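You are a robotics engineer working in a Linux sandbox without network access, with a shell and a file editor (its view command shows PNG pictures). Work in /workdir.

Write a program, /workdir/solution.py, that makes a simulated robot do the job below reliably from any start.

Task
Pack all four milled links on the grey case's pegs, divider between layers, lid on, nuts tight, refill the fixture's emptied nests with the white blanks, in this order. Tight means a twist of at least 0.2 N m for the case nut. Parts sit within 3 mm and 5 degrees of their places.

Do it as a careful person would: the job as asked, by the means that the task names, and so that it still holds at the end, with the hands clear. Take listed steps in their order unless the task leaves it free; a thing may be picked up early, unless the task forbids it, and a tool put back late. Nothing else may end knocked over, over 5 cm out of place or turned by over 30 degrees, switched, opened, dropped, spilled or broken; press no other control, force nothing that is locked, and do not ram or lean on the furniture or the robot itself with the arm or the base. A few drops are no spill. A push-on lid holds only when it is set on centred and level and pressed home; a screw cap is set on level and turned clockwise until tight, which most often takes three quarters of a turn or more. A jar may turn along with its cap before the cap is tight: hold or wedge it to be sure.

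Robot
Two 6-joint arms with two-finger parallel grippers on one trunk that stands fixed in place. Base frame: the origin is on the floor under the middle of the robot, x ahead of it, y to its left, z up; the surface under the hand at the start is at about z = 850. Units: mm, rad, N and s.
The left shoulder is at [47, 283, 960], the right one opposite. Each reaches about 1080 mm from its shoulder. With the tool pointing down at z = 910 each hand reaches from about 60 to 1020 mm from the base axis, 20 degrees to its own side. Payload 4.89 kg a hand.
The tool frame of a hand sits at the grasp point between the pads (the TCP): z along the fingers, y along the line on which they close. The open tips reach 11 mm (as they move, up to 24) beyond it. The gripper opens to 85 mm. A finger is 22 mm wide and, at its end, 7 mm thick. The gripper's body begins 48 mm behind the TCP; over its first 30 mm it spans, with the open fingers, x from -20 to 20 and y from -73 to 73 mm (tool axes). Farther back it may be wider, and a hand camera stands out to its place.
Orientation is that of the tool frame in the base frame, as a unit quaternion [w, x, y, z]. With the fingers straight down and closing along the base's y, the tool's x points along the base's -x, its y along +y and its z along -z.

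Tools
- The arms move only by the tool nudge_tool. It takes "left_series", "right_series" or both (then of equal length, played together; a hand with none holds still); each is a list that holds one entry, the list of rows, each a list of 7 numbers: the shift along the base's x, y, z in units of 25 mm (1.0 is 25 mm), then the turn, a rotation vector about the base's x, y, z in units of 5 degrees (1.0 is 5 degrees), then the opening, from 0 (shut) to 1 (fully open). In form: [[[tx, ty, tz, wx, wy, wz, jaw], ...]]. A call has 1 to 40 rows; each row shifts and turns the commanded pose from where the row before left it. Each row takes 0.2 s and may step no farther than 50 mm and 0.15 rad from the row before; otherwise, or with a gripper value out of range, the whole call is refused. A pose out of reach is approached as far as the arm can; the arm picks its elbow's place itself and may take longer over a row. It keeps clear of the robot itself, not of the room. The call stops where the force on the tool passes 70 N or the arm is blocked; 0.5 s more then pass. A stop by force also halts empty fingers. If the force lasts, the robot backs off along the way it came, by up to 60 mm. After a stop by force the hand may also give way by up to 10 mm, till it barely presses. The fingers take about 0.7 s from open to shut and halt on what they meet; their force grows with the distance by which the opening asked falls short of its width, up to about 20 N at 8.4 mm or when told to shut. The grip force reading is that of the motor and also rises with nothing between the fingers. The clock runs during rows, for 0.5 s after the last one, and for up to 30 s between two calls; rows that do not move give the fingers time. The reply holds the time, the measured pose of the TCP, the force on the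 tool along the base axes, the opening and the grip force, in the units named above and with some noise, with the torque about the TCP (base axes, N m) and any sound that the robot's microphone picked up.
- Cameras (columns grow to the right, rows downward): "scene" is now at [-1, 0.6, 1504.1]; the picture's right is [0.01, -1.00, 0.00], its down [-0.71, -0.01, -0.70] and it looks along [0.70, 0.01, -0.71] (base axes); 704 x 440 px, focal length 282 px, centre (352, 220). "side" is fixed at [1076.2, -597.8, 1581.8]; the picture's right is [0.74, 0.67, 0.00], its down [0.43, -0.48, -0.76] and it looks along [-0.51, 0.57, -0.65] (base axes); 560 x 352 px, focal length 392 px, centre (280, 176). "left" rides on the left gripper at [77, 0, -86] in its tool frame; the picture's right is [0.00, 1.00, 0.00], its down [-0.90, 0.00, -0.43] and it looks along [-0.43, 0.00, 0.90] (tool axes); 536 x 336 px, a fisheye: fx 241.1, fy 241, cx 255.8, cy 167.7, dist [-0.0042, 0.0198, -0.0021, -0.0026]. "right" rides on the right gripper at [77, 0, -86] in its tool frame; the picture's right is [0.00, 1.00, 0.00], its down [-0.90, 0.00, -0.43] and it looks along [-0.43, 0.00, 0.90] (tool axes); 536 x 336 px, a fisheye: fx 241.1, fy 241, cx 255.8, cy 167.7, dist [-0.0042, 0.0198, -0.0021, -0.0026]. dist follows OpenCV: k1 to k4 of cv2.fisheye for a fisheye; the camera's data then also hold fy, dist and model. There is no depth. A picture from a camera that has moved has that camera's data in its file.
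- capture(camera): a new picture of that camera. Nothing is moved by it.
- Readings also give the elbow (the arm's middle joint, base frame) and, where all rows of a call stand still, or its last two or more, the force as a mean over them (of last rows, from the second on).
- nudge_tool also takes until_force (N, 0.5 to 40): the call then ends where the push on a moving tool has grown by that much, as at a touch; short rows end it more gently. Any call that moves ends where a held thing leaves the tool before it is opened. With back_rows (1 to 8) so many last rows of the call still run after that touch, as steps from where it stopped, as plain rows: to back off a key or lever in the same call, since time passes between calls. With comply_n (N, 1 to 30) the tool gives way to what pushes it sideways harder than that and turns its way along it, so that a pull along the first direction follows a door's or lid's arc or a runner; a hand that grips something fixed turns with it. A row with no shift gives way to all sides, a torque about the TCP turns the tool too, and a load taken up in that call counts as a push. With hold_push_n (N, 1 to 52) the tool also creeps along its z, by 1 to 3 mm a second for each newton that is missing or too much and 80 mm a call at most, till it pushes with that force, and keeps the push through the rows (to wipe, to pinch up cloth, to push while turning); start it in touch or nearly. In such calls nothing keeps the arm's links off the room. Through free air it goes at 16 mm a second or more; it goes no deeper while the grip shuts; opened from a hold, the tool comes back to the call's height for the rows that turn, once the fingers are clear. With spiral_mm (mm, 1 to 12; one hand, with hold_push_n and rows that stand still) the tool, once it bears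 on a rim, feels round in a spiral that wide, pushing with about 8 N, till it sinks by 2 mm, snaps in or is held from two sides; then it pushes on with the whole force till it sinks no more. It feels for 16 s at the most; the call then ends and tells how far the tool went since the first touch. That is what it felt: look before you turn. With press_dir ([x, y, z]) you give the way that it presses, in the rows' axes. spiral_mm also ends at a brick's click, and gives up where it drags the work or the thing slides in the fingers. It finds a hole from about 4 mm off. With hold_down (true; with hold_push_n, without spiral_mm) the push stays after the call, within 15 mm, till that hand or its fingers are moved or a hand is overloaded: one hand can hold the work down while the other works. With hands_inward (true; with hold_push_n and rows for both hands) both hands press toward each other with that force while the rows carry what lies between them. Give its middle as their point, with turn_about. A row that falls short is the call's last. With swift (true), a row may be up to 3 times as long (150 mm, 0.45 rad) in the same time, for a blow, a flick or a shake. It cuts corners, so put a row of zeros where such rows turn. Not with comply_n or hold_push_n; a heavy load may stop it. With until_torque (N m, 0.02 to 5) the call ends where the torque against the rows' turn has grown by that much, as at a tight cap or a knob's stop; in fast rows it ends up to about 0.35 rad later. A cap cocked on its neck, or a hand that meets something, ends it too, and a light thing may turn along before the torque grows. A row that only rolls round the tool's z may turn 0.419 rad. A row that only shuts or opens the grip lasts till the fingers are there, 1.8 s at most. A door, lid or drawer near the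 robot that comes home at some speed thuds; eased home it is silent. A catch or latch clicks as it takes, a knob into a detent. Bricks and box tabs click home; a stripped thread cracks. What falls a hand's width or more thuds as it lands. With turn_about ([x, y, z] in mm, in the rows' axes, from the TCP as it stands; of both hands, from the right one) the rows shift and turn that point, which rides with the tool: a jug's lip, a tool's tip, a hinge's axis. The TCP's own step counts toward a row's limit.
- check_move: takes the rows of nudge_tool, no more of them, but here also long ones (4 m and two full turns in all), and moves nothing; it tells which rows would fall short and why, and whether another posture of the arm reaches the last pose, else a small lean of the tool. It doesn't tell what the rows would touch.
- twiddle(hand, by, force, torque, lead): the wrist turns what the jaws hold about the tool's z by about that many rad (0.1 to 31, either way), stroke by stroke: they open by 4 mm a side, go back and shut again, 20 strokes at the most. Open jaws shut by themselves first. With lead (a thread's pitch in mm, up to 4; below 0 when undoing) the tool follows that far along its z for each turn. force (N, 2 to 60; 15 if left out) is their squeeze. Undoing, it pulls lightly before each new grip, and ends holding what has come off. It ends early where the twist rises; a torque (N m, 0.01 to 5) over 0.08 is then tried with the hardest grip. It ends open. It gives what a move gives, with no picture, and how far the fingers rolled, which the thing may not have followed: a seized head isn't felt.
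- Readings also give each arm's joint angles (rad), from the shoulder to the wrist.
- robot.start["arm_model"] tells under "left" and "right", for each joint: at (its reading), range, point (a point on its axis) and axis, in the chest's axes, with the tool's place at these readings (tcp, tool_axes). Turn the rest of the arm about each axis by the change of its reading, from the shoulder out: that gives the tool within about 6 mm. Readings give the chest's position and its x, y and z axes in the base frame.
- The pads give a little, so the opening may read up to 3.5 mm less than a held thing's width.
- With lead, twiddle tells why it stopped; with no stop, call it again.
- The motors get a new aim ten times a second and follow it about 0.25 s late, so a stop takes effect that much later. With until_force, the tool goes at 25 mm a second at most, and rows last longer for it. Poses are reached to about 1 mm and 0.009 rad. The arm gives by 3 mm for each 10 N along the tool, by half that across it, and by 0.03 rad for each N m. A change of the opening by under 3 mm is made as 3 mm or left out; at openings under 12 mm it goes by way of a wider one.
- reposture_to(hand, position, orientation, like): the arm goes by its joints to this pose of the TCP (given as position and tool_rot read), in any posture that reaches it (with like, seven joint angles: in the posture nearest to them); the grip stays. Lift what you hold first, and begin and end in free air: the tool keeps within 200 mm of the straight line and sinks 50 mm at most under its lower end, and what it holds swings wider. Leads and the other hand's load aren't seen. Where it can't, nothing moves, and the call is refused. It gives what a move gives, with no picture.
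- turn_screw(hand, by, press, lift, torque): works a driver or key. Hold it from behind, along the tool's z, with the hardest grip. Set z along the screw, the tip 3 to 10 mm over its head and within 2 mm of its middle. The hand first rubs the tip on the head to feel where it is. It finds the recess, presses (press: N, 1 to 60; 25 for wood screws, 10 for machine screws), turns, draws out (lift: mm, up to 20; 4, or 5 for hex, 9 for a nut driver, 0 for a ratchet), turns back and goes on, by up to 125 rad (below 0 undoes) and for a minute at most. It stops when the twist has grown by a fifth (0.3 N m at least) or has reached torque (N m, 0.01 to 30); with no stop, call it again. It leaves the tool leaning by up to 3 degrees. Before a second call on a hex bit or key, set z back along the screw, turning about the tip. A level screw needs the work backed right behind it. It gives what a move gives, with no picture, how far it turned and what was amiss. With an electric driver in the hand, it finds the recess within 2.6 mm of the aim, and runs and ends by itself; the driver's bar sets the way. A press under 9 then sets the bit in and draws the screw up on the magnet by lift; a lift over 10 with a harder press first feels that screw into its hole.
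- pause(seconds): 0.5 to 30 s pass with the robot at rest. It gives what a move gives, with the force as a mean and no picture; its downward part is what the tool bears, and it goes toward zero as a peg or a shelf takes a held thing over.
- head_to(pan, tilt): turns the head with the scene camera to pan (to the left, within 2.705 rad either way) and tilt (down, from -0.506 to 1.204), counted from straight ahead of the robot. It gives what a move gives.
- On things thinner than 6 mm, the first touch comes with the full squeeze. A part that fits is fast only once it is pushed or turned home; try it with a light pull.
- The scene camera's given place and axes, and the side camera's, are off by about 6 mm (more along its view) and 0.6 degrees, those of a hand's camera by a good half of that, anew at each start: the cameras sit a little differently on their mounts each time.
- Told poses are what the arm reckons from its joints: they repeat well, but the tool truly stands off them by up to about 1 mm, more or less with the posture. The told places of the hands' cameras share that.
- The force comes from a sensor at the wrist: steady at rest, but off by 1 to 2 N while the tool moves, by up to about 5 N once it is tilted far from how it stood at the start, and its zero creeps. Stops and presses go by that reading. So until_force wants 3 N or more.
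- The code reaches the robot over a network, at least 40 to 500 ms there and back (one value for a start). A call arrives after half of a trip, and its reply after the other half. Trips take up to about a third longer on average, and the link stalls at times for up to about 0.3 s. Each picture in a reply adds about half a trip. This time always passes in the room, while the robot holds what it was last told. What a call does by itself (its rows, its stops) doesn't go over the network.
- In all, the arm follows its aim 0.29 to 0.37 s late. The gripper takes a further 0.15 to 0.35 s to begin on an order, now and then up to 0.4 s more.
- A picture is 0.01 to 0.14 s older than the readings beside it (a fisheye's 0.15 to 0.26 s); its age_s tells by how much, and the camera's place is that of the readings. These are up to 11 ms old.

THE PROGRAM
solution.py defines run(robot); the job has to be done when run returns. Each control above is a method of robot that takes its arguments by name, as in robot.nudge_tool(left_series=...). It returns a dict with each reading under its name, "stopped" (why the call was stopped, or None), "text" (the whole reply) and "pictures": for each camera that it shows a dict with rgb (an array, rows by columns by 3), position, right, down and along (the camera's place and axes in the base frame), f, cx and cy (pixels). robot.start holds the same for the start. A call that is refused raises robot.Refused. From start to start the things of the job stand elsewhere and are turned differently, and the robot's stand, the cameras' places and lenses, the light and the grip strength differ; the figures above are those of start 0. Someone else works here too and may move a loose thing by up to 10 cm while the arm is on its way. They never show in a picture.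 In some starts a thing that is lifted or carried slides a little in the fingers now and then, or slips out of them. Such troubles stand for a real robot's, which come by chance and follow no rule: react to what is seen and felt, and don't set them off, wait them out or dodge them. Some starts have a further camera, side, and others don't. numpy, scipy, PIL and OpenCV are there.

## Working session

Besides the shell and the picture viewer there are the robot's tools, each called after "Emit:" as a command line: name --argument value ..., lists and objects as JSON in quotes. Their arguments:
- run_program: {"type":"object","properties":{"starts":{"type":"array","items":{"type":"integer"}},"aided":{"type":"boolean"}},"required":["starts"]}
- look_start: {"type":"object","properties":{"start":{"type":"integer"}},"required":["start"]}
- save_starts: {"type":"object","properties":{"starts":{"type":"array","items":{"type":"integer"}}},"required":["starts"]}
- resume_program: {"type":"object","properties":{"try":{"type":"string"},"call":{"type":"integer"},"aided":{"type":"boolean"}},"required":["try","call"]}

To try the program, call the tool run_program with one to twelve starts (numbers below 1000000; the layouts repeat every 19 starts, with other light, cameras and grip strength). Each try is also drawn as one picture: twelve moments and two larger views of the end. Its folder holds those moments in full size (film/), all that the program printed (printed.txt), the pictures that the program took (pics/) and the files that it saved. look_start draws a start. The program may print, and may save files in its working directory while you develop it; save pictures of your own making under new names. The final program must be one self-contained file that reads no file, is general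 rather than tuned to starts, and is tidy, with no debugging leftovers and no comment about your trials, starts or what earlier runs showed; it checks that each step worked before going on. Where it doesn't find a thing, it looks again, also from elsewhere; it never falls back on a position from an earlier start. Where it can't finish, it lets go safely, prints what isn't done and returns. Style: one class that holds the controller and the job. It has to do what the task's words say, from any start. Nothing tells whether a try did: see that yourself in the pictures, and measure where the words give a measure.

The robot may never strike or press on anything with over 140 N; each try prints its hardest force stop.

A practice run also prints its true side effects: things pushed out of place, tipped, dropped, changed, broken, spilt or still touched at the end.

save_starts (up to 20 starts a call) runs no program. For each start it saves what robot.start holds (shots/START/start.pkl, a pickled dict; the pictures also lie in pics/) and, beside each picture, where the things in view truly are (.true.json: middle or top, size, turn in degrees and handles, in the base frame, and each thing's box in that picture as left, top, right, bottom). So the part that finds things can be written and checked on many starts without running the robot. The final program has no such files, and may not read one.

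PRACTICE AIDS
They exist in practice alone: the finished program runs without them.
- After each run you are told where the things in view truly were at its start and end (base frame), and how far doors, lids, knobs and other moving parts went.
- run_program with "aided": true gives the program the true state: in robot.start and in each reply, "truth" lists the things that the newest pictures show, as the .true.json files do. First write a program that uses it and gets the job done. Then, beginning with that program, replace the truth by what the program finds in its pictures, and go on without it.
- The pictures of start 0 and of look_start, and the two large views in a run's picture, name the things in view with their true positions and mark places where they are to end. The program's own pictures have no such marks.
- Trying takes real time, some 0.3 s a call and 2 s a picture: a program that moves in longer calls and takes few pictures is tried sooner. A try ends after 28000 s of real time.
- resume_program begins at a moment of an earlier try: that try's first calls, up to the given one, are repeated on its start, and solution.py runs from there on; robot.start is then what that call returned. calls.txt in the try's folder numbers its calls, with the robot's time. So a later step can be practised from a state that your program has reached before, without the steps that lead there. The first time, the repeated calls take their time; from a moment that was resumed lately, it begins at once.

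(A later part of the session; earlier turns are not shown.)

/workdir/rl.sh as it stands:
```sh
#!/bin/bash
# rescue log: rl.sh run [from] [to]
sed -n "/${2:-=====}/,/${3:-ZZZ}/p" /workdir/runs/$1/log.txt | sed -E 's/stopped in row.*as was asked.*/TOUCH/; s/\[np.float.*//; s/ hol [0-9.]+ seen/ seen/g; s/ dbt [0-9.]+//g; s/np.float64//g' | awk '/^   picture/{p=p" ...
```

Emit:
run_program --starts '[18,6,15,2]' --aided true

```text
start 18: the program ran to its end; ended at 2117 s after 922 calls; force stops 0; side effects: none; picture: runs/022_start18/film.png
truly, at the start (base frame, mm): milled link middle [906.0, 1.0, 935.0], turned 0.0 degrees; milled link middle [906.0, 357.0, 935.0], turned 0.0 degrees; milled link middle [738.0, -450.0, 862.0], turned -2.0 degrees; milled link middle [806.0, -450.0, 862.0], turned 3.0 degrees; case divider middle [617.0, 23.0, 860.0], turned 91.0 degrees; case lid middle [578.0, -320.0, 861.0], turned 93.0 degrees; case nut middle [538.0, -95.0, 858.0], turned -24.0 degrees; case nut middle [597.0, -79.0, 858.0], turned 12.0 degrees; white blank middle [594.0, 137.0, 858.0], turned 91.0 degrees; white blank middle [614.0, 260.0, 858.0], turned 71.0 degrees; aluminium blank middle [738.0, -280.0, 862.0], turned 2.0 degrees; link case middle [755.0, -125.0, 879.0], turned 0.0 degrees; aluminium blank middle [806.0, -277.0, 862.0], turned -3.0 degrees; tray for blanks middle [845.0, -280.0, 861.0], turned 0.0 degrees; aluminium blank middle [874.0, -280.0, 862.0], turned 1.0 degrees; spindle guard middle [806.0, 548.0, 1343.0], turned to 0.0 degrees (shut 0.0, open 100.0)
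truly, at the end (base frame, mm): milled link middle [782.0, -125.0, 881.0], turned -1.0 degrees; milled link middle [724.0, -124.0, 881.0], turned -1.0 degrees; milled link middle [725.0, -124.0, 862.0], turned -1.0 degrees; case divider middle [754.0, -124.0, 880.0], turned 179.0 degrees; case lid middle [754.0, -124.0, 904.0], turned -1.0 degrees; case nut middle [672.0, -123.0, 905.0], turned -151.0 degrees; case nut middle [836.0, -126.0, 905.0], turned -175.0 degrees; white blank middle [906.0, 357.0, 935.0], turned -180.0 degrees; white blank middle [906.0, 1.0, 935.0], turned 180.0 degrees
truly, parts that move: spindle guard turns from 0 (shut) to 100 (open) degrees: 0 at the start, 0 to 0 on the way, 0 at the end; sliding jaw slides from -1 (shut) to 12 (open) mm: 0.1 at the start, 0.1 to 0.1 on the way, 0.1 at the end; near left ball plunger slides from 0 (shut) to 2 (open) mm: -0 at the start, -0 to -0 on the way, -0 at the end; far left ball plunger slides from 0 (shut) to 2 (open) mm: -0 at the start, -0 to -0 on the way, -0 at the end; far right ball plunger slides from 0 (shut) to 2 (open) mm: 0.1 at the start, 0.1 to 0.1 on the way, 0.1 at the end
Setback: the link slipped out of the fingers.
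Setback: the link slipped out of the fingers.
Setback: the divider slipped out of the fingers.
Setback: the divider slipped out of the fingers.
Setback: the link slipped out of the fingers.
Setback: the link slipped out of the fingers.
Setback: the bar on edge slipped out of the fingers.
Setback: the bar on edge slipped out of the fingers.
Setback: the bar on edge slipped out of the fingers.
Setback: the lid slipped out of the fingers.
Setback: the nut slipped out of the fingers.
Setback: the nut slipped out of the fingers.
Setback: the nut slipped out of the fingers.
Setback: the blank slipped out of the fingers.
Setback: the blank slipped out of the fingers.
Setback: the fingers did not get hold of the blank.
Setback: the fingers did not get hold of the blank.
Setback: the blank slipped out of the fingers.
The job is done.

start 6: the program ran to its end; ended at 1467 s after 741 calls; force stops 0; side effects: none; picture: runs/022_start6/film.png
truly, at the start (base frame, mm): milled link middle [906.0, 151.0, 935.0], turned 0.0 degrees; milled link middle [906.0, 507.0, 935.0], turned 0.0 degrees; milled link middle [738.0, -300.0, 862.0], turned -2.0 degrees; milled link middle [806.0, -300.0, 862.0], turned 3.0 degrees; case divider middle [622.0, 182.0, 860.0], turned 90.0 degrees; case lid middle [613.0, -175.0, 861.0], turned 91.0 degrees; case nut middle [586.0, -34.0, 858.0], turned -4.0 degrees; case nut middle [608.0, 27.0, 858.0], turned -46.0 degrees; white blank middle [606.0, 302.0, 858.0], turned 106.0 degrees; white blank middle [598.0, 378.0, 858.0], turned 92.0 degrees; spindle guard middle [806.0, 698.0, 1343.0], turned to 0.0 degrees (shut 0.0, open 100.0); aluminium blank middle [738.0, -130.0, 862.0], turned 2.0 degrees; four-nest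 fixture middle [916.0, 335.0, 922.0], turned 0.0 degrees; link case middle [755.0, 25.0, 879.0], turned 0.0 degrees; aluminium blank middle [965.0, 507.0, 935.0], turned 0.0 degrees
truly, at the end (base frame, mm): milled link middle [787.0, 25.0, 881.0], turned 179.0 degrees; milled link middle [729.0, 26.0, 881.0], turned 180.0 degrees; milled link middle [786.0, 25.0, 862.0], turned 180.0 degrees; milled link middle [728.0, 25.0, 862.0], turned 0.0 degrees; case divider middle [758.0, 25.0, 880.0], turned 180.0 degrees; case lid middle [758.0, 25.0, 904.0], turned 180.0 degrees; case nut middle [839.0, 25.0, 905.0], turned -118.0 degrees; case nut middle [675.0, 26.0, 905.0], turned 151.0 degrees; white blank middle [906.0, 151.0, 935.0], turned 180.0 degrees; white blank middle [906.0, 507.0, 935.0], turned -180.0 degrees
truly, parts that move: spindle guard turns from 0 (shut) to 100 (open) degrees: 0 at the start, 0 to 0 on the way, 0 at the end; vise screw turns from 0 (shut) to 1080 (open) degrees: 0 at the start, 0 to 0 on the way, 0 at the end; sliding jaw slides from -1 (shut) to 12 (open) mm: 0.1 at the start, 0.1 to 0.1 on the way, 0.1 at the end; near left ball plunger slides from 0 (shut) to 2 (open) mm: -0 at the start, -0 to -0 on the way, -0 at the end; near right ball plunger slides from 0 (shut) to 2 (open) mm: 0.1 at the start, 0.1 to 0.1 on the way, 0.1 at the end; far left ball plunger slides from 0 (shut) to 2 (open) mm: -0 at the start, -0 to -0 on the way, -0 at the end
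Setback: the link slipped out of the fingers.
Setback: the link slipped out of the fingers.
Setback: the divider slipped out of the fingers.
Setback: the divider slipped out of the fingers.
Setback: the link slipped out of the fingers.
Setback: the link slipped out of the fingers.
Setback: the link slipped out of the fingers.
Setback: the link slipped out of the fingers.
Setback: the lid slipped out of the fingers.
Setback: the nut slipped out of the fingers.
Setback: the nut slipped out of the fingers.
Setback: the nut slipped out of the fingers.
Setback: the blank slipped out of the fingers.
Setback: the blank slipped out of the fingers.
Setback: the blank slipped out of the fingers.
The job is done.

start 15: the program ran to its end; ended at 2594 s after 1013 calls; force stops 0; side effects: none; picture: runs/022_start15/film.png
truly, at the start (base frame, mm): milled link middle [856.0, -49.0, 935.0], turned 0.0 degrees; milled link middle [856.0, 307.0, 935.0], turned 0.0 degrees; milled link middle [688.0, -500.0, 862.0], turned -2.0 degrees; milled link middle [756.0, -500.0, 862.0], turned 3.0 degrees; case divider middle [553.0, -12.0, 860.0], turned 92.0 degrees; case lid middle [437.0, -263.0, 861.0], turned 94.0 degrees; case nut middle [550.0, -198.0, 858.0], turned -6.0 degrees; case nut middle [512.0, -130.0, 858.0], turned -3.0 degrees; white blank middle [560.0, 101.0, 858.0], turned 82.0 degrees; white blank middle [554.0, 214.0, 858.0], turned 161.0 degrees
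truly, at the end (base frame, mm): milled link middle [745.0, -174.0, 881.0], turned -1.0 degrees; milled link middle [862.0, 307.0, 943.0], turned 0.0 degrees; milled link middle [745.0, -175.0, 862.0], turned 0.0 degrees; milled link middle [687.0, -173.0, 862.0], turned -1.0 degrees; case divider middle [717.0, -174.0, 880.0], turned 179.0 degrees; case lid middle [437.0, -263.0, 861.0], turned 94.0 degrees; case nut middle [550.0, -198.0, 858.0], turned -6.0 degrees; case nut middle [512.0, -130.0, 858.0], turned -3.0 degrees; white blank middle [560.0, 101.0, 858.0], turned 82.0 degrees; white blank middle [554.0, 214.0, 858.0], turned 161.0 degrees; aluminium blank middle [688.0, -330.0, 862.0], turned 2.0 degrees
truly, parts that move: sliding jaw slides from -1 (shut) to 12 (open) mm: 0.1 at the start, 0.1 to 0.2 on the way, 0.2 at the end; near left ball plunger slides from 0 (shut) to 2 (open) mm: -0 at the start, -0 to -0 on the way, -0 at the end; spindle guard turns from 0 (shut) to 100 (open) degrees: 0 at the start, 0 to 0 on the way, 0 at the end; far right ball plunger slides from 0 (shut) to 2 (open) mm: 0.1 at the start, 0.1 to 0.1 on the way, 0.1 at the end; far left ball plunger slides from 0 (shut) to 2 (open) mm: 0.1 at the start, 0.1 to 0.3 on the way, 0.3 at the end; near right ball plunger slides from 0 (shut) to 2 (open) mm: 0.1 at the start, 0.1 to 0.1 on the way, 0.1 at the end; vise screw turns from 0 (shut) to 1080 (open) degrees: 0 at the start, 0 to 0 on the way, 0 at the end
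Setback: the link slipped out of the fingers.
Setback: the link slipped out of the fingers.
Setback: the link slipped out of the fingers.
Setback: the divider slipped out of the fingers.
Setback: the link slipped out of the fingers.
Setback: the link slipped out of the fingers.
Setback: the left arm was stopped on its way.
Setback: the fingers did not get hold of the link.
Setback: the fingers did not get hold of the bar on edge.
Setback: the fingers did not get hold of the bar on edge.
Setback: the fingers did not get hold of the bar on edge.
Setback: the fingers did not get hold of the bar on edge.
Setback: the fingers did not get hold of the bar on edge.
Setback: the fingers did not get hold of the bar on edge.
Setback: the fingers did not get hold of the bar on edge.
Setback: the fingers did not get hold of the bar on edge.
Setback: the fingers did not get hold of the bar on edge.
Setback: the fingers did not get hold of the bar on edge.
Setback: the fingers did not get hold of the bar on edge.
Stopped: too many setbacks. Not done: the fourth link, the lid, the far nut, the near nut, the right blank, the left blank.

start 2: the program ran to its end; ended at 1680 s after 698 calls; force stops 0; side effects: none; picture: runs/022_start2/film.png
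truly, at the start (base frame, mm): milled link middle [806.0, 101.0, 935.0], turned 0.0 degrees; milled link middle [806.0, 457.0, 935.0], turned 0.0 degrees; milled link middle [638.0, -350.0, 862.0], turned -2.0 degrees; milled link middle [706.0, -350.0, 862.0], turned 3.0 degrees; case divider middle [484.0, 129.0, 860.0], turned 105.0 degrees; case lid middle [506.0, -249.0, 861.0], turned 85.0 degrees; case nut middle [519.0, -84.0, 858.0], turned -20.0 degrees; case nut middle [492.0, 2.0, 858.0], turned 28.0 degrees; white blank middle [493.0, 259.0, 858.0], turned 103.0 degrees; white blank middle [467.0, 324.0, 858.0], turned 96.0 degrees; aluminium blank middle [638.0, -180.0, 862.0], turned 2.0 degrees; link case middle [655.0, -25.0, 879.0], turned 0.0 degrees; aluminium blank middle [706.0, -177.0, 862.0], turned -3.0 degrees; spindle guard middle [706.0, 648.0, 1343.0], turned to 0.0 degrees (shut 0.0, open 100.0)
truly, at the end (base frame, mm): milled link middle [685.0, -26.0, 881.0], turned 179.0 degrees; milled link middle [807.0, 438.0, 946.0], turned 0.0 degrees; milled link middle [627.0, -25.0, 862.0], turned 180.0 degrees; milled link middle [685.0, -25.0, 862.0], turned 0.0 degrees; case divider middle [656.0, -25.0, 880.0], turned 179.0 degrees; case lid middle [506.0, -249.0, 861.0], turned 85.0 degrees; case nut middle [519.0, -84.0, 858.0], turned -20.0 degrees; case nut middle [492.0, 2.0, 858.0], turned 28.0 degrees; white blank middle [493.0, 259.0, 858.0], turned 103.0 degrees; white blank middle [467.0, 324.0, 858.0], turned 96.0 degrees; aluminium chip middle [659.0, 416.0, 826.0], turned 84.0 degrees
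truly, parts that move: spindle guard turns from 0 (shut) to 100 (open) degrees: 0 at the start, 0 to 0 on the way, 0 at the end; vise screw turns from 0 (shut) to 1080 (open) degrees: 0 at the start, 0 to 0 on the way, 0 at the end; sliding jaw slides from -1 (shut) to 12 (open) mm: 0.1 at the start, 0.1 to 0.1 on the way, 0.1 at the end; near left ball plunger slides from 0 (shut) to 2 (open) mm: -0 at the start, -0 to -0 on the way, -0 at the end; far left ball plunger slides from 0 (shut) to 2 (open) mm: -0 at the start, -0 to -0 on the way, -0 at the end; far right ball plunger slides from 0 (shut) to 2 (open) mm: 0.1 at the start, 0.1 to 0.1 on the way, 0.1 at the end
Setback: the link slipped out of the fingers.
Setback: the link slipped out of the fingers.
Setback: the divider slipped out of the fingers.
Setback: the link slipped out of the fingers.
Setback: the fingers did not get hold of the link.
Setback: the fingers did not get hold of the link.
Setback: the fingers did not get hold of the link.
Setback: the fingers did not get hold of the link.
Setback: the fingers did not get hold of the link.
Setback: the fingers did not get hold of the link.
Setback: the fingers did not get hold of the link.
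Setback: the link slipped out of the fingers.
Setback: the fingers did not get hold of the link.
Setback: the fingers did not get hold of the bar on edge.
Setback: the fingers did not get hold of the link.
Setback: the fingers did not get hold of the link.
Setback: the fingers did not get hold of the link.
Setback: the fingers did not get hold of the link.
Setback: the fingers did not get hold of the link.
Setback: the fingers did not get hold of the link.
Setback: the fingers did not get hold of the link.
Setback: the fingers did not get hold of the link.
Setback: the fingers did not get hold of the link.
Setback: the fingers did not get hold of the bar on edge.
Setback: the fingers did not get hold of the link.
Stopped: too many setbacks. Not done: the fourth link, the lid, the far nut, the near nut, the right blank, the left blank.
```

```bash
cd /workdir; W=200 ./rl.sh 022_start15 "===== link left nest" | head -40; echo; W=200 ./rl.sh 022_start2 "===== link right nest" | grep -v "^    pics" | head -90
```

```text
===== link left nest 571.6 call 266
    pics 63
  grip left link (855.2 288.9 955.5 y-90.04 t25.42) short 1.2 width 31.6 23.0 [2.6, 0.4, 0.6]
DROPPED link [849.6 288.4 986.8] 0.0 [([856.0, 307.0, 946.0], 0.0, 39)]
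!!!!! SETBACK the link slipped out of the fingers call 276 (849.3 307.5 958.6 y-90.05 t0.73)
!!!!! SETBACK the left arm was stopped on its way call 278 (849.3 307.5 958.6 y-90.05 t0.73)
    pics 65 66
  inspect [849. 307. 927.]
    pics 67
    pics 68
    pics 69
    pics 70
    pics 71 72
  inspect [ 712. -180.  892.]
    pics 73
    pics 74
    pics 75 76
  inspect [736. 180. 950.]
    pics 77
    pics 78 79
  inspect [957. 313. 926.]
    pics 80 81
  inspect [1052.  310.  892.]
    pics 82
    pics 83 84
  inspect [851. 308. 923.] <link (862.2 307.0 931.0 y-89.70 t20.58) sup 0.65 seen 0.83>0.65RN
  seize <link (862.2 307.0 931.0 y-89.70 t20.58) sup 0.65 seen 0.83> ('left', '(852.3 300.0 957.5 y-89.70 t32.49)', (16.6), (25.5, 0, (3.8)))
  grip left link (852.3 300.0 957.5 y-89.70 t32.49) short 1.0 width 16.0 23.1 [-0.1, -0.8, 3.7]
!!!!! SETBACK the fingers did not get hold of the link call 326 (862.2 307.0 931.0 y-89.70 t20.58)
    pics 85 86
  inspect [862. 307. 927.]
    pics 87
    pics 88
    pics 89 90
  inspect [ 734. -169.  881.]
    pics 91
    pics 92
    pics 93 94
  inspect [ 712. -173.  892.]
    pics 95 96

===== link right nest 409.9 call 202
  grip left link (805.8 101.1 954.9 y90.06 t25.48) short 0.4 width 31.6 39.4 [0.8, 1.1, 0.9]
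DROPPED link [701.9  15.5 993.2] 0.0 [([722.0, 67.0, 882.0], 0.0, 30), ([627.0, -25.0, 862.0], 180.0, 0), ([685.0, -25.0, 862.0], 0.0, 0)]
!!!!! SETBACK the link slipped out of the fingers call 213 (701.9 15.2 964.8 y89.68 t0.14)
  inspect [702.  15. 873.] <link (721.7 62.4 874.4 y-89.81 t29.29) sup 0.96 seen 0.73>0.96RN
  seize <link (721.7 62.4 874.4 y-89.81 t29.29) sup 0.96 seen 0.73> ('left', '(721.8 36.8 920.5 y-89.81 t8.71)', (10.6), (38, -35, (6.9)))
  grip left link (721.8 36.8 920.5 y-89.81 t8.71) short 39.4 width 42.5 0.1 [-1.0, -1.2, 1.0]
!!!!! SETBACK the fingers did not get hold of the link call 222 (721.7 62.4 874.4 y-89.81 t29.29)
  inspect [722.  62. 850.] <link (721.6 62.2 875.0 y-90.21 t29.89) sup 0.98 seen 0.81>0.93RN
  seize <link (721.6 62.2 875.0 y-90.21 t29.89) sup 0.98 seen 0.81> ('left', '(721.6 40.0 920.5 y-90.21 t4.39)', (-2.4), (25.5, -35, (9.6)))
  grip left link (721.6 40.0 920.5 y-90.21 t4.39) short 38.7 width 42.2 0.0 [-0.1, -0.3, -0.1]
!!!!! SETBACK the fingers did not get hold of the link call 231 (721.6 62.2 875.0 y-90.21 t29.89)
  inspect [722.  62. 850.] <link (721.6 62.2 874.6 y-89.94 t29.58) sup 0.98 seen 0.81>0.87RN
  seize <link (721.6 62.2 874.6 y-89.94 t29.58) sup 0.98 seen 0.81> ('left', '(721.6 44.6 914.5 y90.06 t29.58)', (-4.7), (0, 35, (21.4)))
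  grip left link (721.6 44.6 914.5 y90.06 t29.58) short 44.4 width 42.2 0.1 [0.7, -0.9, 0.5]
!!!!! SETBACK the fingers did not get hold of the link call 240 (721.6 62.2 874.6 y-89.94 t29.58)
  inspect [722.  62. 850.] <link (721.6 62.3 875.1 y-90.01 t29.79) sup 0.97 seen 0.81>0.82RN
  seize <link (721.6 62.3 875.1 y-90.01 t29.79) sup 0.97 seen 0.81> ('left', '(721.5 44.9 915.1 y-90.01 t29.79)', (-12.6), (0, -35, (20.9)))
  grip left link (721.5 44.9 915.1 y-90.01 t29.79) short 46.6 width 42.5 0.1 [-0.3, 1.2, 2.6]
!!!!! SETBACK the fingers did not get hold of the link call 249 (721.6 62.3 875.1 y-90.01 t29.79)
  inspect [722.  62. 850.] <link (721.6 62.1 874.8 y-90.02 t29.85) sup 0.97 seen 0.80>0.77RN
  seize <link (721.6 62.1 874.8 y-90.02 t29.85) sup 0.97 seen 0.80> ('left', '(721.6 37.0 921.2 y-90.02 t8.15)', (-17.7), (38, -35, (6.3)))
  grip left link (721.6 37.0 921.2 y-90.02 t8.15) short 37.1 width 42.2 0.0 [-1.5, -0.5, -0.2]
!!!!! SETBACK the fingers did not get hold of the link call 258 (721.6 62.1 874.8 y-90.02 t29.85)
  inspect [722.  62. 850.] <link (721.8 62.2 874.5 y-89.73 t29.39) sup 0.97 seen 0.80>0.72RN
  seize <link (721.8 62.2 874.5 y-89.73 t29.39) sup 0.97 seen 0.80> ('left', '(721.7 44.4 914.3 y90.27 t29.39)', (-20.2), (0, 35, (21.4)))
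  grip left link (721.7 44.4 914.3 y90.27 t29.39) short 45.5 width 42.2 0.0 [0.1, -0.5, 1.0]
!!!!! SETBACK the fingers did not get hold of the link call 267 (721.8 62.2 874.5 y-89.73 t29.39)
  inspect [722.  62. 850.] <link (721.9 62.3 874.5 y-89.78 t29.39) sup 0.97 seen 0.81>0.67RN
  seize <link (721.9 62.3 874.5 y-89.78 t29.39) sup 0.97 seen 0.81> ('left', '(721.8 51.8 913.0 y90.22 t54.89)', (-30.1), (25.5, 35, (34.9)))
  grip left link (721.8 51.8 913.0 y90.22 t54.89) short 45.5 width 42.5 0.2 [1.6, 1.2, 1.4]
!!!!! SETBACK the fingers did not get hold of the link call 276 (721.9 62.3 874.5 y-89.78 t29.39)
  inspect [722.  62. 850.] <link (721.6 62.2 874.8 y-90.07 t29.82) sup 0.98 seen 0.81>0.62RN
  seize <link (725.5 62.3 871.0 y-84.09 t26.49) sup 0.68 seen 0.81> ('left', '(720.5 47.9 907.2 y-84.09 t16.69)', (-8.5), (38, -18, (5.4)))
  grip left link (720.5 47.9 907.2 y-84.09 t16.69) short 3.5 width 34.3 39.8 [0.7, -0.9, 2.7]
  laid link 315.76680889865077 0 0.9
  pocket <link (315.1 0.1 849.8 y90.68 t0.02) sup 0.99 seen 1.00> 0.09
  grip right link (315.5 -6.0 878.1 y-89.39 t25.48) short 1.1 width 31.6 39.8 [-1.2, 0.0, 0.5]
===== link left nest 660.0 call 314
  grip left link (805.4 438.2 955.7 y-89.96 t25.34) short 0.7 width 31.6 39.3 [-1.8, -1.4, -0.7]
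DROPPED link [782.1 383.9 994.1] 0.0 [([807.0, 438.0, 946.0], 0.0, 30)]
!!!!! SETBACK the link slipped out of the fingers call 326 (774.8 400.6 965.3 y-66.63 t0.26)
  inspect [775. 401. 850.]
  inspect [775. 261. 870.]
  inspect [831. 453. 861.] <link (905.2 454.7 926.5 y-90.43 t6.40) sup 0.76 seen 0.79>0.76RN
  seize <link (905.2 454.7 926.5 y-90.43 t6.40) sup 0.76 seen 0.79> ('left', '(902.0 448.1 954.8 y-90.43 t25.65)', (4.1), (25.5, 0, (16.5)))
  grip left link (902.0 448.1 954.8 y-90.43 t25.65) short 15.6 width 42.2 0.1 [-1.3, -0.7, 0.4]
!!!!! SETBACK the fingers did not get hold of the link call 345 (905.2 454.7 926.5 y-90.43 t6.40)
  inspect [905. 455. 850.]
  inspect [836. 458. 851.]
  inspect [804. 436. 939.]
  inspect [905. 455. 850.] <bar on edge (888.6 463.9 921.7 y-90.04 t4.83) sup 0.78 seen 0.68>0.77RN <bar on edge (913.5 422.5 859.3 y-92.85 t34.98) sup 0.90 seen 0.41>0.89RN <bar on edge (925.8 463.9 
  seize <bar on edge (913.5 422.5 859.3 y-92.85 t34.98) sup 0.90 seen 0.41> None
  inspect [741.  93. 901.] <bar on edge (789.3 104.6 862.7 y-90.74 t15.77) sup 0.79 seen 0.76>0.75N <bar on edge (789.7 30.1 896.7 y-88.94 t2.26) sup 0.63 seen 0.79>0.62 <bar on edge (761.1 78.9 942.4
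  seize <bar on edge (761.1 78.9 942.4 y-93.85 t8.81) sup 0.66 seen 0.49> ('left', '(766.2 83.0 984.8 y86.15 t8.81)', (20.9), (0, 0, 0.0))
  grip left bar on edge (766.2 83.0 984.8 y86.15 t8.81) short 0.3 width 0.0 29.0 [0.1, 0.0, 0.1]
!!!!! SETBACK the fingers did not get hold of the bar on edge call 393 (761.1 78.9 942.4 y-93.85 t8.81)
  inspect [761.  79. 943.]
  inspect [692. -28. 893.]
  inspect [831. 453. 862.] <link (905.5 461.6 926.4 y-82.07 t7.16) sup 0.73 seen 0.84>0.72RN
  seize <link (905.5 461.6 926.4 y-82.07 t7.16) sup 0.73 seen 0.84> ('left', '(909.0 415.4 951.6 y-82.07 t41.39)', (2.1), (38, -35, (11.5)))
  grip left link (909.0 415.4 951.6 y-82.07 t41.39) short 11.7 width 42.2 0.2 [-1.5, -1.6, -0.4]
!!!!! SETBACK the fingers did not get hold of the link call 416 (905.5 461.6 926.4 y-82.07 t7.16)
  inspect [905. 462. 850.]
  inspect [835. 456. 852.] <link (908.7 464.2 923.4 y-89.31 t0.70) sup 0.65 seen 0.74>0.64RN
  seize <link (908.7 464.2 923.4 y-89.31 t0.70) sup 0.65 seen 0.74> ('left', '(908.2 489.1 951.3 y-89.31 t38.55)', (-3.4), (38, 35, (16.6)))
  grip left link (908.2 489.1 951.3 y-89.31 t38.55) short 12.4 width 41.5 0.1 [-1.7, -1.2, -0.1]
!!!!! SETBACK the fingers did not get hold of the link call 431 (908.7 464.2 923.4 y-89.31 t0.70)
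  inspect [909. 464. 850.] <link (869.2 458.9 943.7 y-90.29 t2.18) sup 0.66 seen 0.56>0.65RN
  seize <link (869.2 458.9 943.7 y-90.29 t2.18) sup 0.66 seen 0.56> ('left', '(868.1 452.1 972.1 y-90.29 t25.42)', (14.4), (25.5, 0, 0.0))
  grip left link (868.1 452.1 972.1 y-90.29 t25.42) short 0.2 width 0.0 29.6 [-1.0, -1.1, -0.1]
!!!!! SETBACK the fingers did not get hold of the link call 441 (869.2 458.9 943.7 y-90.29 t2.18)
  inspect [869. 459. 943.]
  inspect [803. 437. 938.]
  inspect [831. 477. 857.]
  inspect [831. 452. 863.]
  inspect [692. -28. 892.]
  inspect [970. 453. 902.]
  inspect [883. 458. 934.]
  inspect [703. 339. 956.]
  inspect [803. 436. 938.]
  inspect [686. 479. 946.]
  inspect [845.  49. 891.] <link (786.7 112.8 951.7 y-83.49 t13.46) sup 0.69 seen 0.34>0.69RN
  seize <link (786.7 112.8 951.7 y-83.49 t13.46) sup 0.69 seen 0.34> ('left', '(781.4 115.6 977.0 y-83.49 t13.46)', (20.5), (0, 0, 0.0))
  grip left link (781.4 115.6 977.0 y-83.49 t13.46) short 1.4 width 0.0 27.0 [-0.4, 0.2, 0.9]
!!!!! SETBACK the fingers did not get hold of the link call 511 (786.7 112.8 951.7 y-83.49 t13.46)
  inspect [787. 113. 927.]
  inspect [694. -20. 898.]
  inspect [828. 450. 869.] <link (904.9 462.0 926.5 y97.83 t7.44) sup 0.76 seen 0.81>0.68RN
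  seize <link (900.7 452.9 928.1 y-91.19 t6.40) sup 0.73 seen 0.80> ('left', '(896.6 411.4 956.8 y-91.19 t25.49)', (-9.8), (25.5, -35, (14.4)))
```

```bash
cd /workdir && grep -n -A14 "===== link left nest" runs/022_start15/log.txt | cut -c1-230; grep -n -A22 "===== link left nest" runs/022_start2/log.txt | grep -E "picture|inspect|fallen" | cut -c1-230; cat crop.py | head -30; cat pm.py
```

```text
195:===== link left nest 571.6 call 266
196-   picture 63 left (855.1 288.4 1000.1 y-90.14 t25.40) 85.3 t 581.3
197-  near <left nest (855.1 307.3 927.1 y-0.04 t0.10) sup 0.92 hol 1.00 seen 0.96 dbt 0.06>
198-  grip left link (855.2 288.9 955.5 y-90.04 t25.42) short 1.2 width 31.6 23.0 [2.6, 0.4, 0.6]
199-DROPPED link [849.6 288.4 986.8] 0.0 [([856.0, 307.0, 946.0], 0.0, 39)]
200-   move left (855.0 288.6 979.3 y-90.09 t25.41) -> (849.6 288.4 986.8 y-90.19 t25.41) [-17.7, 2.5, 14.0] 0.0 the thing left the tool
201-!!!!! SETBACK the link slipped out of the fingers call 276 (849.3 307.5 958.6 y-90.05 t0.73)
202-   move left (849.6 288.4 993.1 y-90.19 t25.41) -> (854.5 289.0 985.4 y-90.16 t25.16) [0.1, 1.2, 0.5] 0.0 stopped in row 1 (left hand): the held thing left the tool; the commanded pose is now the measured one
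203-!!!!! SETBACK the left arm was stopped on its way call 278 (849.3 307.5 958.6 y-90.05 t0.73)
204-   picture 65 left (763.4 262.7 1003.6 y-0.20 t25.07) 85.3 t 599.7
205-   picture 66 left (860.3 296.0 991.1 y-89.97 t45.15) 85.3 t 604.6
206-  inspect [849. 307. 927.]
207-   picture 67 left (728.0 207.4 1021.7 y0.31 t25.07) 85.3 t 612.5
208-  fallen
209-   picture 68 left (760.1 32.0 1078.5 y89.26 t25.17) 85.3 t 618.9
249-   picture 72 left (806.6 438.2 1001.0 y-90.11 t25.50) 85.3 t 669.3
255-   picture 74 left (739.9 355.6 991.4 y0.09 t9.99) 85.3 t 686.7
256-   picture 75 left (744.8 445.4 979.6 y-0.14 t25.18) 85.3 t 689.5
257-  inspect [775. 401. 850.]
258-   picture 76 left (805.6 356.1 1079.2 y-0.03 t9.65) 85.3 t 695.9
259-  fallen <link (775.4 261.4 869.9 y-90.26 t3.33) sup 0.86 hol 0.62 seen 0.59 dbt 1.60> <link (831.2 453.3 861.2 y-84.99 t6.46) sup 0.73 hol 0.65 seen 1.00 dbt 2.10> <link (855.1 466.0 868.8 y-81.07 t14.69) sup 0.79 hol 0.52 se
260-   picture 77 left (740.3 217.1 977.4 y-0.00 t9.98) 85.3 t 701.3
261-   picture 78 left (795.4 306.3 977.6 y-0.00 t9.98) 85.3 t 703.6
262-  inspect [775. 261. 870.]
263-   picture 79 left (746.4 407.9 980.2 y-0.16 t24.96) 85.3 t 710.0
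264-   picture 80 left (800.3 498.8 980.2 y-0.16 t24.96) 85.3 t 712.3
265-  inspect [831. 453. 861.] <link (905.2 454.7 926.5 y-90.43 t6.40) sup 0.76 hol 0.48 seen 0.79 dbt 1.08>0.76RN
270-   picture 81 left (819.9 410.0 990.0 y-0.22 t24.96) 85.3 t 732.3
# crop.py out scale cols run:pic:x0:y0:x1:y1 ...
import sys,glob,cv2,numpy as np
def picfile(run,n):
    fs=sorted(f for f in glob.glob(f'/workdir/runs/{run}/pics/*.png') if not f.split('/')[-1].startswith('000'))
    return fs[n-1]
if __name__=='__main__':
    sc=float(sys.argv[1]); cols=int(sys.argv[2]); ims=[]
    for a in sys.argv[3:]:
        run,n,*b=a.split(':'); im=cv2.imread(picfile(run,int(n)))
        if b: x0,y0,x1,y1=map(int,b); im=im[y0:y1,x0:x1]
        im=cv2.resize(im,None,fx=sc,fy=sc,interpolation=cv2.INTER_CUBIC); cv2.putText(im,run[-7:]+' '+n,(4,14),0,.45,(0,255,255),1); ims.append(im)
    h=max(i.shape[0] for i in ims); w=max(i.shape[1] for i in ims)
    ims=[cv2.copyMakeBorder(i,0,h-i.shape[0],0,w-i.shape[1],0) for i in ims]
    while len(ims)%cols: ims.append(ims[0]*0)
    cv2.imwrite('/workdir/v/a.png',np.vstack([np.hstack(ims[i:i+cols]) for i in range(0,len(ims),cols)]))
import sys,glob,mont
run=f'/workdir/runs/{sys.argv[1]}'
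fs=sorted(f for f in glob.glob(run+'/pics/*.png') if not f.split('/')[-1].startswith('000'))
mont.mont('/workdir/v/a.png',[fs[int(i)-1] for i in sys.argv[4:]],int(sys.argv[2]),float(sys.argv[3]))
```

```bash
cd /workdir && python3 crop.py 1.0 3 022_start15:65 022_start15:66 022_start15:83 022_start2:75 022_start2:79 022_start2:80
```

```text
(no output)
```

View /workdir/v/a.png

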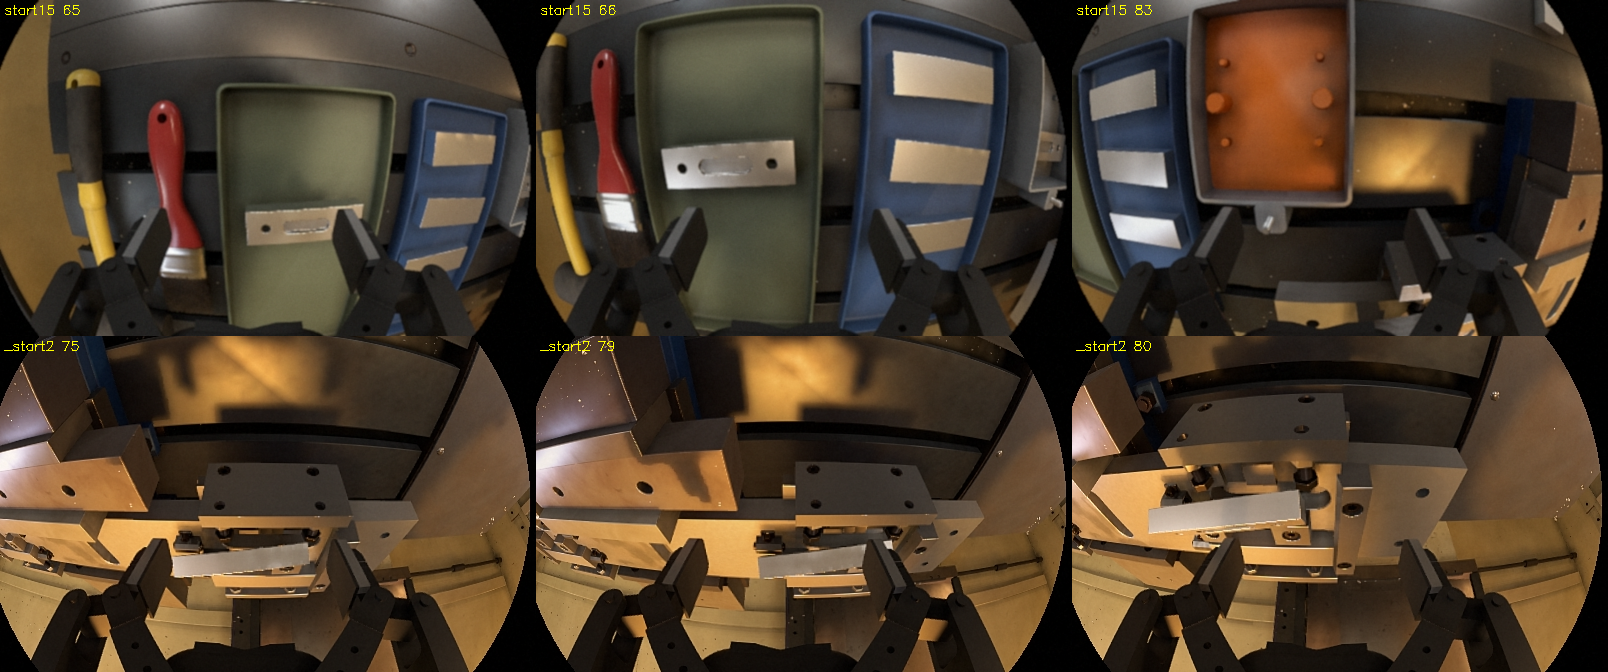

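```bash
cd /workdir && sed -i "s#if not f.split('/')\[-1\].startswith('000'))#if not f.split('/')[-1].startswith('000')); fs.sort(key=lambda f:int(f.split('/')[-1].split('_')[0]))#" crop.py pm.py && grep -n "picture" runs/022_start2/log.txt | awk '$3>=81 && $3<=100' | cut -c1-90 | head -20; python3 crop.py 1.0 3 022_start15:65 022_start15:66 022_start15:83 022_start15:84 022_start2:76 022_start2:82
```

```text
270:   picture 81 left (819.9 410.0 990.0 y-0.22 t24.96) 85.3 t 732.3
271:   picture 82 left (914.7 467.1 979.9 y-89.79 t25.40) 85.3 t 736.7
273:   picture 83 left (804.1 355.1 1078.9 y-0.03 t9.76) 85.3 t 744.7
275:   picture 84 left (750.1 412.2 979.8 y-0.09 t25.07) 85.3 t 750.2
276:   picture 85 left (846.1 469.5 979.9 y-90.12 t25.48) 85.3 t 754.8
278:   picture 86 left (489.7 199.5 1079.5 y-0.25 t9.76) 85.3 t 762.3
280:   picture 87 left (759.9 31.1 1079.3 y89.92 t25.66) 85.3 t 769.0
282:   picture 88 right (490.5 -199.5 1079.2 y0.04 t9.77) 85.3 t 779.2
284:   picture 89 right (690.0 -378.9 1079.4 y0.04 t9.88) 85.3 t 785.3
286:   picture 90 left (795.7 455.1 982.8 y0.14 t24.71) 85.3 t 795.5
288:   picture 91 left (920.0 422.5 1019.2 y-89.85 t25.34) 85.3 t 803.2
290:   picture 92 left (718.1 391.6 1013.8 y-0.11 t24.96) 85.3 t 811.2
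291:   picture 93 left (773.4 481.6 1013.6 y-0.11 t24.96) 85.3 t 813.6
293:   picture 94 left (905.8 497.7 998.5 y-89.78 t44.90) 85.3 t 822.0
295:   picture 95 left (833.5 324.1 1007.6 y0.01 t10.10) 85.3 t 830.1
297:   picture 96 left (819.9 409.2 980.7 y-0.00 t24.96) 85.3 t 835.7
298:   picture 97 left (915.2 466.4 980.3 y-89.92 t25.50) 85.3 t 840.1
301:   picture 98 left (804.7 356.4 1079.7 y0.20 t9.99) 85.3 t 847.6
303:   picture 99 left (705.4 48.1 985.7 y-0.35 t10.10) 85.3 t 853.5
304:   picture 100 left (760.7 138.6 985.8 y-0.35 t10.10) 85.3 t 855.8
```

View /workdir/v/a.png

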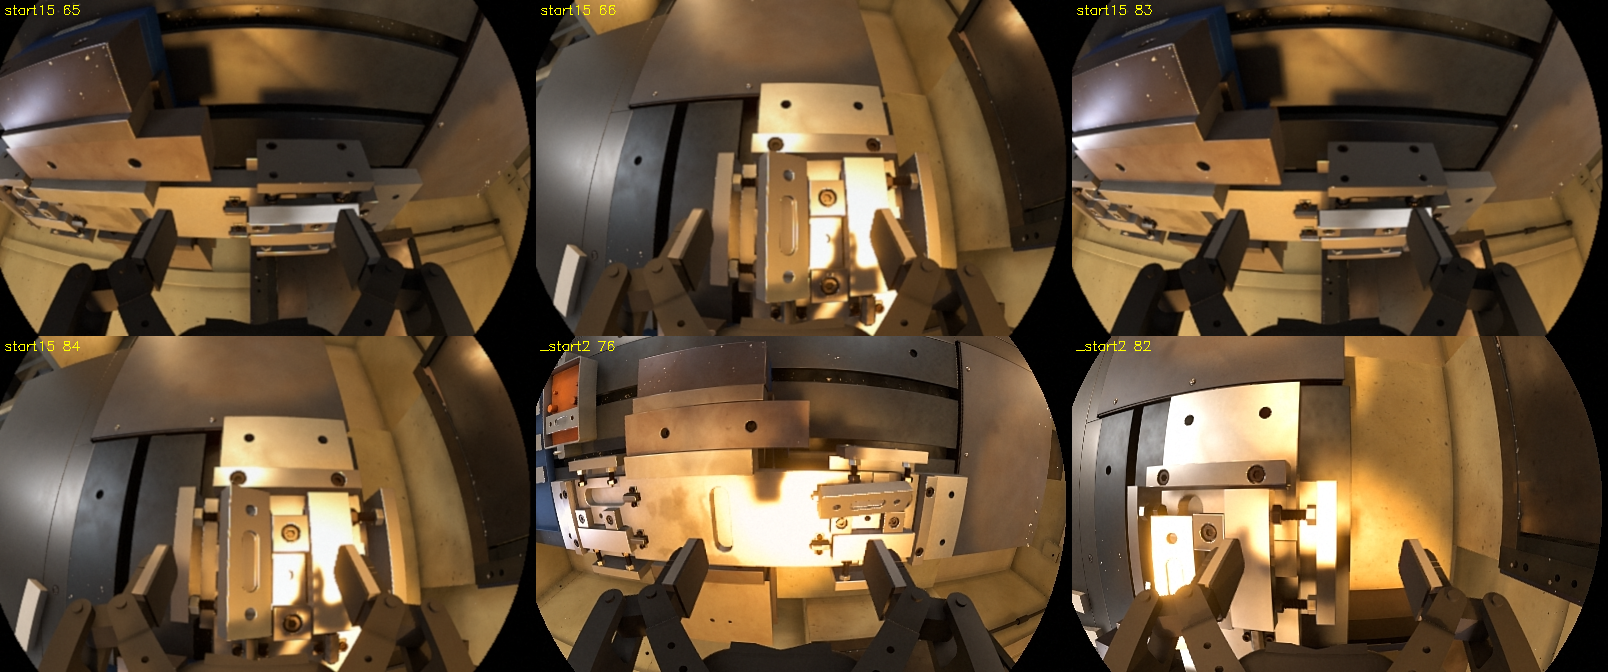

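```bash
cd /workdir && W=330 ./rl.sh 022_start15 "call 326" | grep -E "bar on edge" | grep -v SETB | head -14; echo; W=210 ./rl.sh 022_start18 "===== link left nest" "===== lid" | grep -vE "^    pics|inspect \[[^<]*$"; W=210 ./rl.sh 022_start18 "===== blank" | grep -vE "^    pics|inspect \[[^<]*$" | head -22
```

```text
  inspect [862. 307. 927.] <bar on edge (864.2 307.4 927.3 y-89.76 t5.58) sup 0.94 seen 0.84>0.91RN <bar on edge (895.3 377.8 904.7 y3.40 t15.65) sup 0.77 seen 0.62>0.74N <bar on edge (943.5 315.2 918.2 y100.53 t4.01) sup 0.68 seen 0.65>0.63R
  seize <bar on edge (864.2 307.4 927.3 y-89.76 t5.58) sup 0.94 seen 0.84> None
  inspect [ 761. -126.  937.] <bar on edge (727.9 -174.1 856.6 y-90.83 t4.09) sup 0.70 seen 1.00>0.69N <bar on edge (758.6 -171.4 849.9 y-86.61 t8.30) sup 0.68 seen 1.00>0.65N <bar on edge (824.2 -120.6 894.6 y89.46 t2.33) sup 0.67 seen 0.77>0.66R
  seize <bar on edge (757.8 -177.8 851.9 y-94.30 t9.40) sup 0.69 seen 0.93> ('right', '(757.4 -205.5 899.9 y85.70 t9.40)', (-1.9), (0, 35, (19.3)))
  grip right bar on edge (757.4 -205.5 899.9 y85.70 t9.40) short 19.4 width 26.0 0.1 [-0.7, -0.3, 1.9]
  inspect [ 758. -178.  873.] <bar on edge (755.6 -172.3 875.2 y-89.76 t4.05) sup 0.72 seen 0.82>0.70RN <bar on edge (777.1 -183.5 818.2 y-89.72 t1.20) sup 0.67 seen 0.88>0.66N <bar on edge (769.5 -218.9 939.4 y-86.86 t5.30) sup 0.69 seen 0.39>0.69N
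  seize <bar on edge (755.6 -172.3 875.2 y-89.76 t4.05) sup 0.72 seen 0.82> ('right', '(754.1 -175.0 917.9 y-89.76 t4.05)', (20.8), (0, 0, 0.0))
  grip right bar on edge (754.1 -175.0 917.9 y-89.76 t4.05) short 1.0 width 0.0 18.3 [0.8, -1.3, 1.6]
  inspect [ 756. -172.  873.] <bar on edge (713.5 -239.2 886.0 y-0.24 t5.44) sup 0.75 seen 1.00>0.72RN <bar on edge (746.9 -175.3 884.3 y-90.38 t9.65) sup 0.76 seen 0.79>0.74RN
  seize <bar on edge (746.9 -175.3 884.3 y-90.38 t9.65) sup 0.76 seen 0.79> ('right', '(754.0 -175.3 926.6 y89.62 t9.65)', (18.0), (0, 0, 0.0))
  grip right bar on edge (754.0 -175.3 926.6 y89.62 t9.65) short 0.5 width 0.0 18.3 [-0.1, 0.4, 2.1]
  inspect [ 747. -175.  888.] <bar on edge (759.9 -173.0 858.6 y-88.76 t9.29) sup 0.76 seen 0.76>0.74RN <bar on edge (784.0 -179.2 807.5 y-89.45 t1.65) sup 0.68 seen 0.91>0.67
  seize <bar on edge (759.9 -173.0 858.6 y-88.76 t9.29) sup 0.76 seen 0.76> ('right', '(755.4 -144.4 905.8 y-88.76 t9.29)', (1.9), (0, 35, (11.2)))
  grip right bar on edge (755.4 -144.4 905.8 y-88.76 t9.29) short 10.6 width 25.6 0.0 [0.1, -0.9, 4.2]

===== link left nest 584.1 call 284
  grip left link (905.2 336.8 955.4 y-90.03 t25.49) short 1.0 width 31.6 28.0 [1.9, -1.0, 2.0]
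DROPPED link [834.3 264.3 993.8] 0.0 [([747.0, 295.0, 866.0], -117.0, 90)]
!!!!! SETBACK the link slipped out of the fingers call 296 (825.0 279.5 965.3 y-58.86 t0.55)
  inspect [825. 280. 850.] <bar on edge (746.3 293.8 849.5 y-10.41 t0.76) sup 1.00 seen 0.86>1.00RN <bar on edge (788.2 315.8 947.6 y90.48 t2.88) sup 0.75 seen 0.73>0.74RN <bar on edge (833.4 221.1 925.9 y89.17
  seize <bar on edge (746.3 293.8 849.5 y-10.41 t0.76) sup 1.00 seen 0.86> ('left', '(745.7 293.7 892.4 y-10.41 t0.76)', 21.9, (0, 0, 0.0))
  grip left bar on edge (745.7 293.7 892.4 y-10.41 t0.76) short 0.6 width 15.6 27.7 [0.7, 0.0, 1.6]
!!!!! SETBACK the bar on edge slipped out of the fingers call 338 (745.8 293.7 961.1 y-10.41 t0.90)
  inspect [ 638. -106.  944.] <link (688.4 -129.2 836.9 y-89.76 t10.34) sup 0.63 seen 0.34>0.63N
  inspect [998. 328. 875.] <link (1008.4 355.0 925.1 y-90.09 t7.35) sup 0.65 seen 0.60>0.63R
  inspect [746. 294. 850.] <bar on edge (745.9 297.6 849.9 y-12.07 t0.16) sup 1.00 seen 0.94>1.00RN <bar on edge (742.6 317.6 876.0 y-8.56 t16.44) sup 0.68 seen 0.77>0.68RN
  seize <bar on edge (745.9 297.6 849.9 y-12.07 t0.16) sup 1.00 seen 0.94> ('left', '(746.0 297.6 892.8 y-12.07 t0.16)', 21.9, (0, 0, 0.0))
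  grip left bar on edge (746.0 297.6 892.8 y-12.07 t0.16) short 1.0 width 15.6 27.7 [-0.1, -0.2, 1.1]
!!!!! SETBACK the bar on edge slipped out of the fingers call 403 (745.6 297.8 874.0 y-12.07 t0.19)
  inspect [746. 298. 850.] <bar on edge (745.2 296.5 849.6 y-12.46 t3.69) sup 1.00 seen 0.99>0.98RN <bar on edge (743.7 364.9 869.6 y-96.35 t27.26) sup 0.64 seen 0.72>0.62RN
  seize <bar on edge (745.7 298.5 849.5 y-12.47 t0.18) sup 1.00 seen 0.98> ('left', '(745.8 298.6 892.4 y-12.47 t0.18)', 21.9, (0, 0, 0.0))
  grip left bar on edge (745.8 298.6 892.4 y-12.47 t0.18) short 0.5 width 15.6 28.0 [0.1, 0.1, 0.8]
!!!!! SETBACK the bar on edge slipped out of the fingers call 451 (745.3 298.1 874.5 y-12.47 t0.18)
  inspect [745. 298. 850.] <bar on edge (745.4 298.5 849.7 y-12.57 t0.22) sup 1.00 seen 0.97>1.00RN
  seize <bar on edge (745.4 298.5 849.7 y-12.57 t0.22) sup 1.00 seen 0.97> ('left', '(745.5 298.7 892.6 y-12.57 t0.22)', 21.9, (0, 0, 0.0))
  grip left bar on edge (745.5 298.7 892.6 y-12.57 t0.22) short 1.2 width 15.6 28.1 [-0.4, 0.5, 0.8]
  laid bar on edge 415.815599179479 0 5.0
  pocket <link (435.2 3.1 849.9 y89.74 t0.01) sup 1.00 seen 1.00> 0.041
  grip right link (435.4 -3.0 877.7 y-90.50 t25.49) short 0.8 width 31.6 27.5 [2.2, 0.2, 1.0]
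===== lid None 1242.4 call 523
===== blank None 1858.5 call 788
  grip left blank (615.7 257.8 877.5 y-18.85 t38.01) short 0.3 width 31.6 26.9 [-1.5, -2.2, 0.8]
DROPPED blank [655.5 206.8 925.8] 0.0 [([594.0, 137.0, 858.0], 91.0, 0), ([632.0, 253.0, 858.0], 62.0, 0)]
!!!!! SETBACK the blank slipped out of the fingers call 800 (651.9 206.6 897.4 y2.62 t0.45)
  inspect [652. 207. 850.] <blank (631.7 252.4 849.6 y-27.70 t0.25) sup 1.00 seen 0.88>1.00RN <blank (593.0 136.7 849.6 y1.32 t0.41) sup 0.93 seen 1.00>0.93R <blank (612.8 262.3 849.5 y-27.71 t0.33) sup 0.68 se
  seize <blank (631.7 252.4 849.6 y-27.70 t0.25) sup 1.00 seen 0.88> ('left', '(631.6 252.5 875.6 y-27.70 t0.25)', 21.7, (0, 0, 0.0))
  grip left blank (631.6 252.5 875.6 y-27.70 t0.25) short 0.6 width 31.6 27.9 [-0.2, 0.8, 1.7]
DROPPED blank [530.9 135.2 912.4] 0.0 [([594.0, 137.0, 858.0], 92.0, 0), ([562.0, 171.0, 858.0], 99.0, 0)]
!!!!! SETBACK the blank slipped out of the fingers call 814 (531.0 135.0 885.8 y27.47 t0.55)
  inspect [531. 135. 850.] <blank (560.8 170.1 849.9 y9.06 t0.87) sup 0.96 seen 0.80>0.95RN <blank (592.7 136.4 849.8 y1.55 t0.46) sup 0.89 seen 0.90>0.89R
  seize <blank (560.8 170.1 849.9 y9.06 t0.87) sup 0.96 seen 0.80> ('left', '(560.7 170.5 875.9 y9.06 t0.87)', 21.9, (0, 0, 0.0))
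  grip left blank (560.7 170.5 875.9 y9.06 t0.87) short 12.1 width 41.7 0.1 [0.5, 0.6, 2.4]
!!!!! SETBACK the fingers did not get hold of the blank call 824 (560.8 170.1 849.9 y9.06 t0.87)
  inspect [561. 170. 850.] <blank (561.2 170.3 849.6 y9.17 t0.65) sup 0.99 seen 1.00>0.94RN <blank (592.8 136.7 849.9 y1.55 t0.91) sup 0.99 seen 0.89>0.99R
  seize <blank (561.2 170.3 849.6 y9.17 t0.65) sup 0.99 seen 1.00> ('left', '(570.9 171.5 877.3 y9.17 t37.89)', (18.1), (38, 0, 0.0))
  grip left blank (570.9 171.5 877.3 y9.17 t37.89) short 13.4 width 42.0 0.2 [-1.4, -1.8, 0.5]
!!!!! SETBACK the fingers did not get hold of the blank call 835 (561.2 170.3 849.6 y9.17 t0.65)
  inspect [561. 170. 850.] <blank (561.2 170.3 849.5 y9.15 t0.59) sup 0.98 seen 1.00>0.88RN <blank (592.7 136.5 849.7 y1.47 t0.53) sup 0.98 seen 0.89>0.94R
  seize <blank (561.2 170.3 849.5 y9.15 t0.59) sup 0.98 seen 1.00> ('left', '(526.7 164.4 875.5 y9.15 t0.59)', (13.1), (0, 35, 0.0))
  grip left blank (526.7 164.4 875.5 y9.15 t0.59) short 0.3 width 31.6 27.7 [-0.4, 0.4, 1.5]
  laid blank 415.815599179479 0 -0.5
  grip left blank (414.5 3.0 877.3 y90.04 t38.00) short 0.6 width 31.6 28.1 [-1.4, 0.9, 2.0]
```

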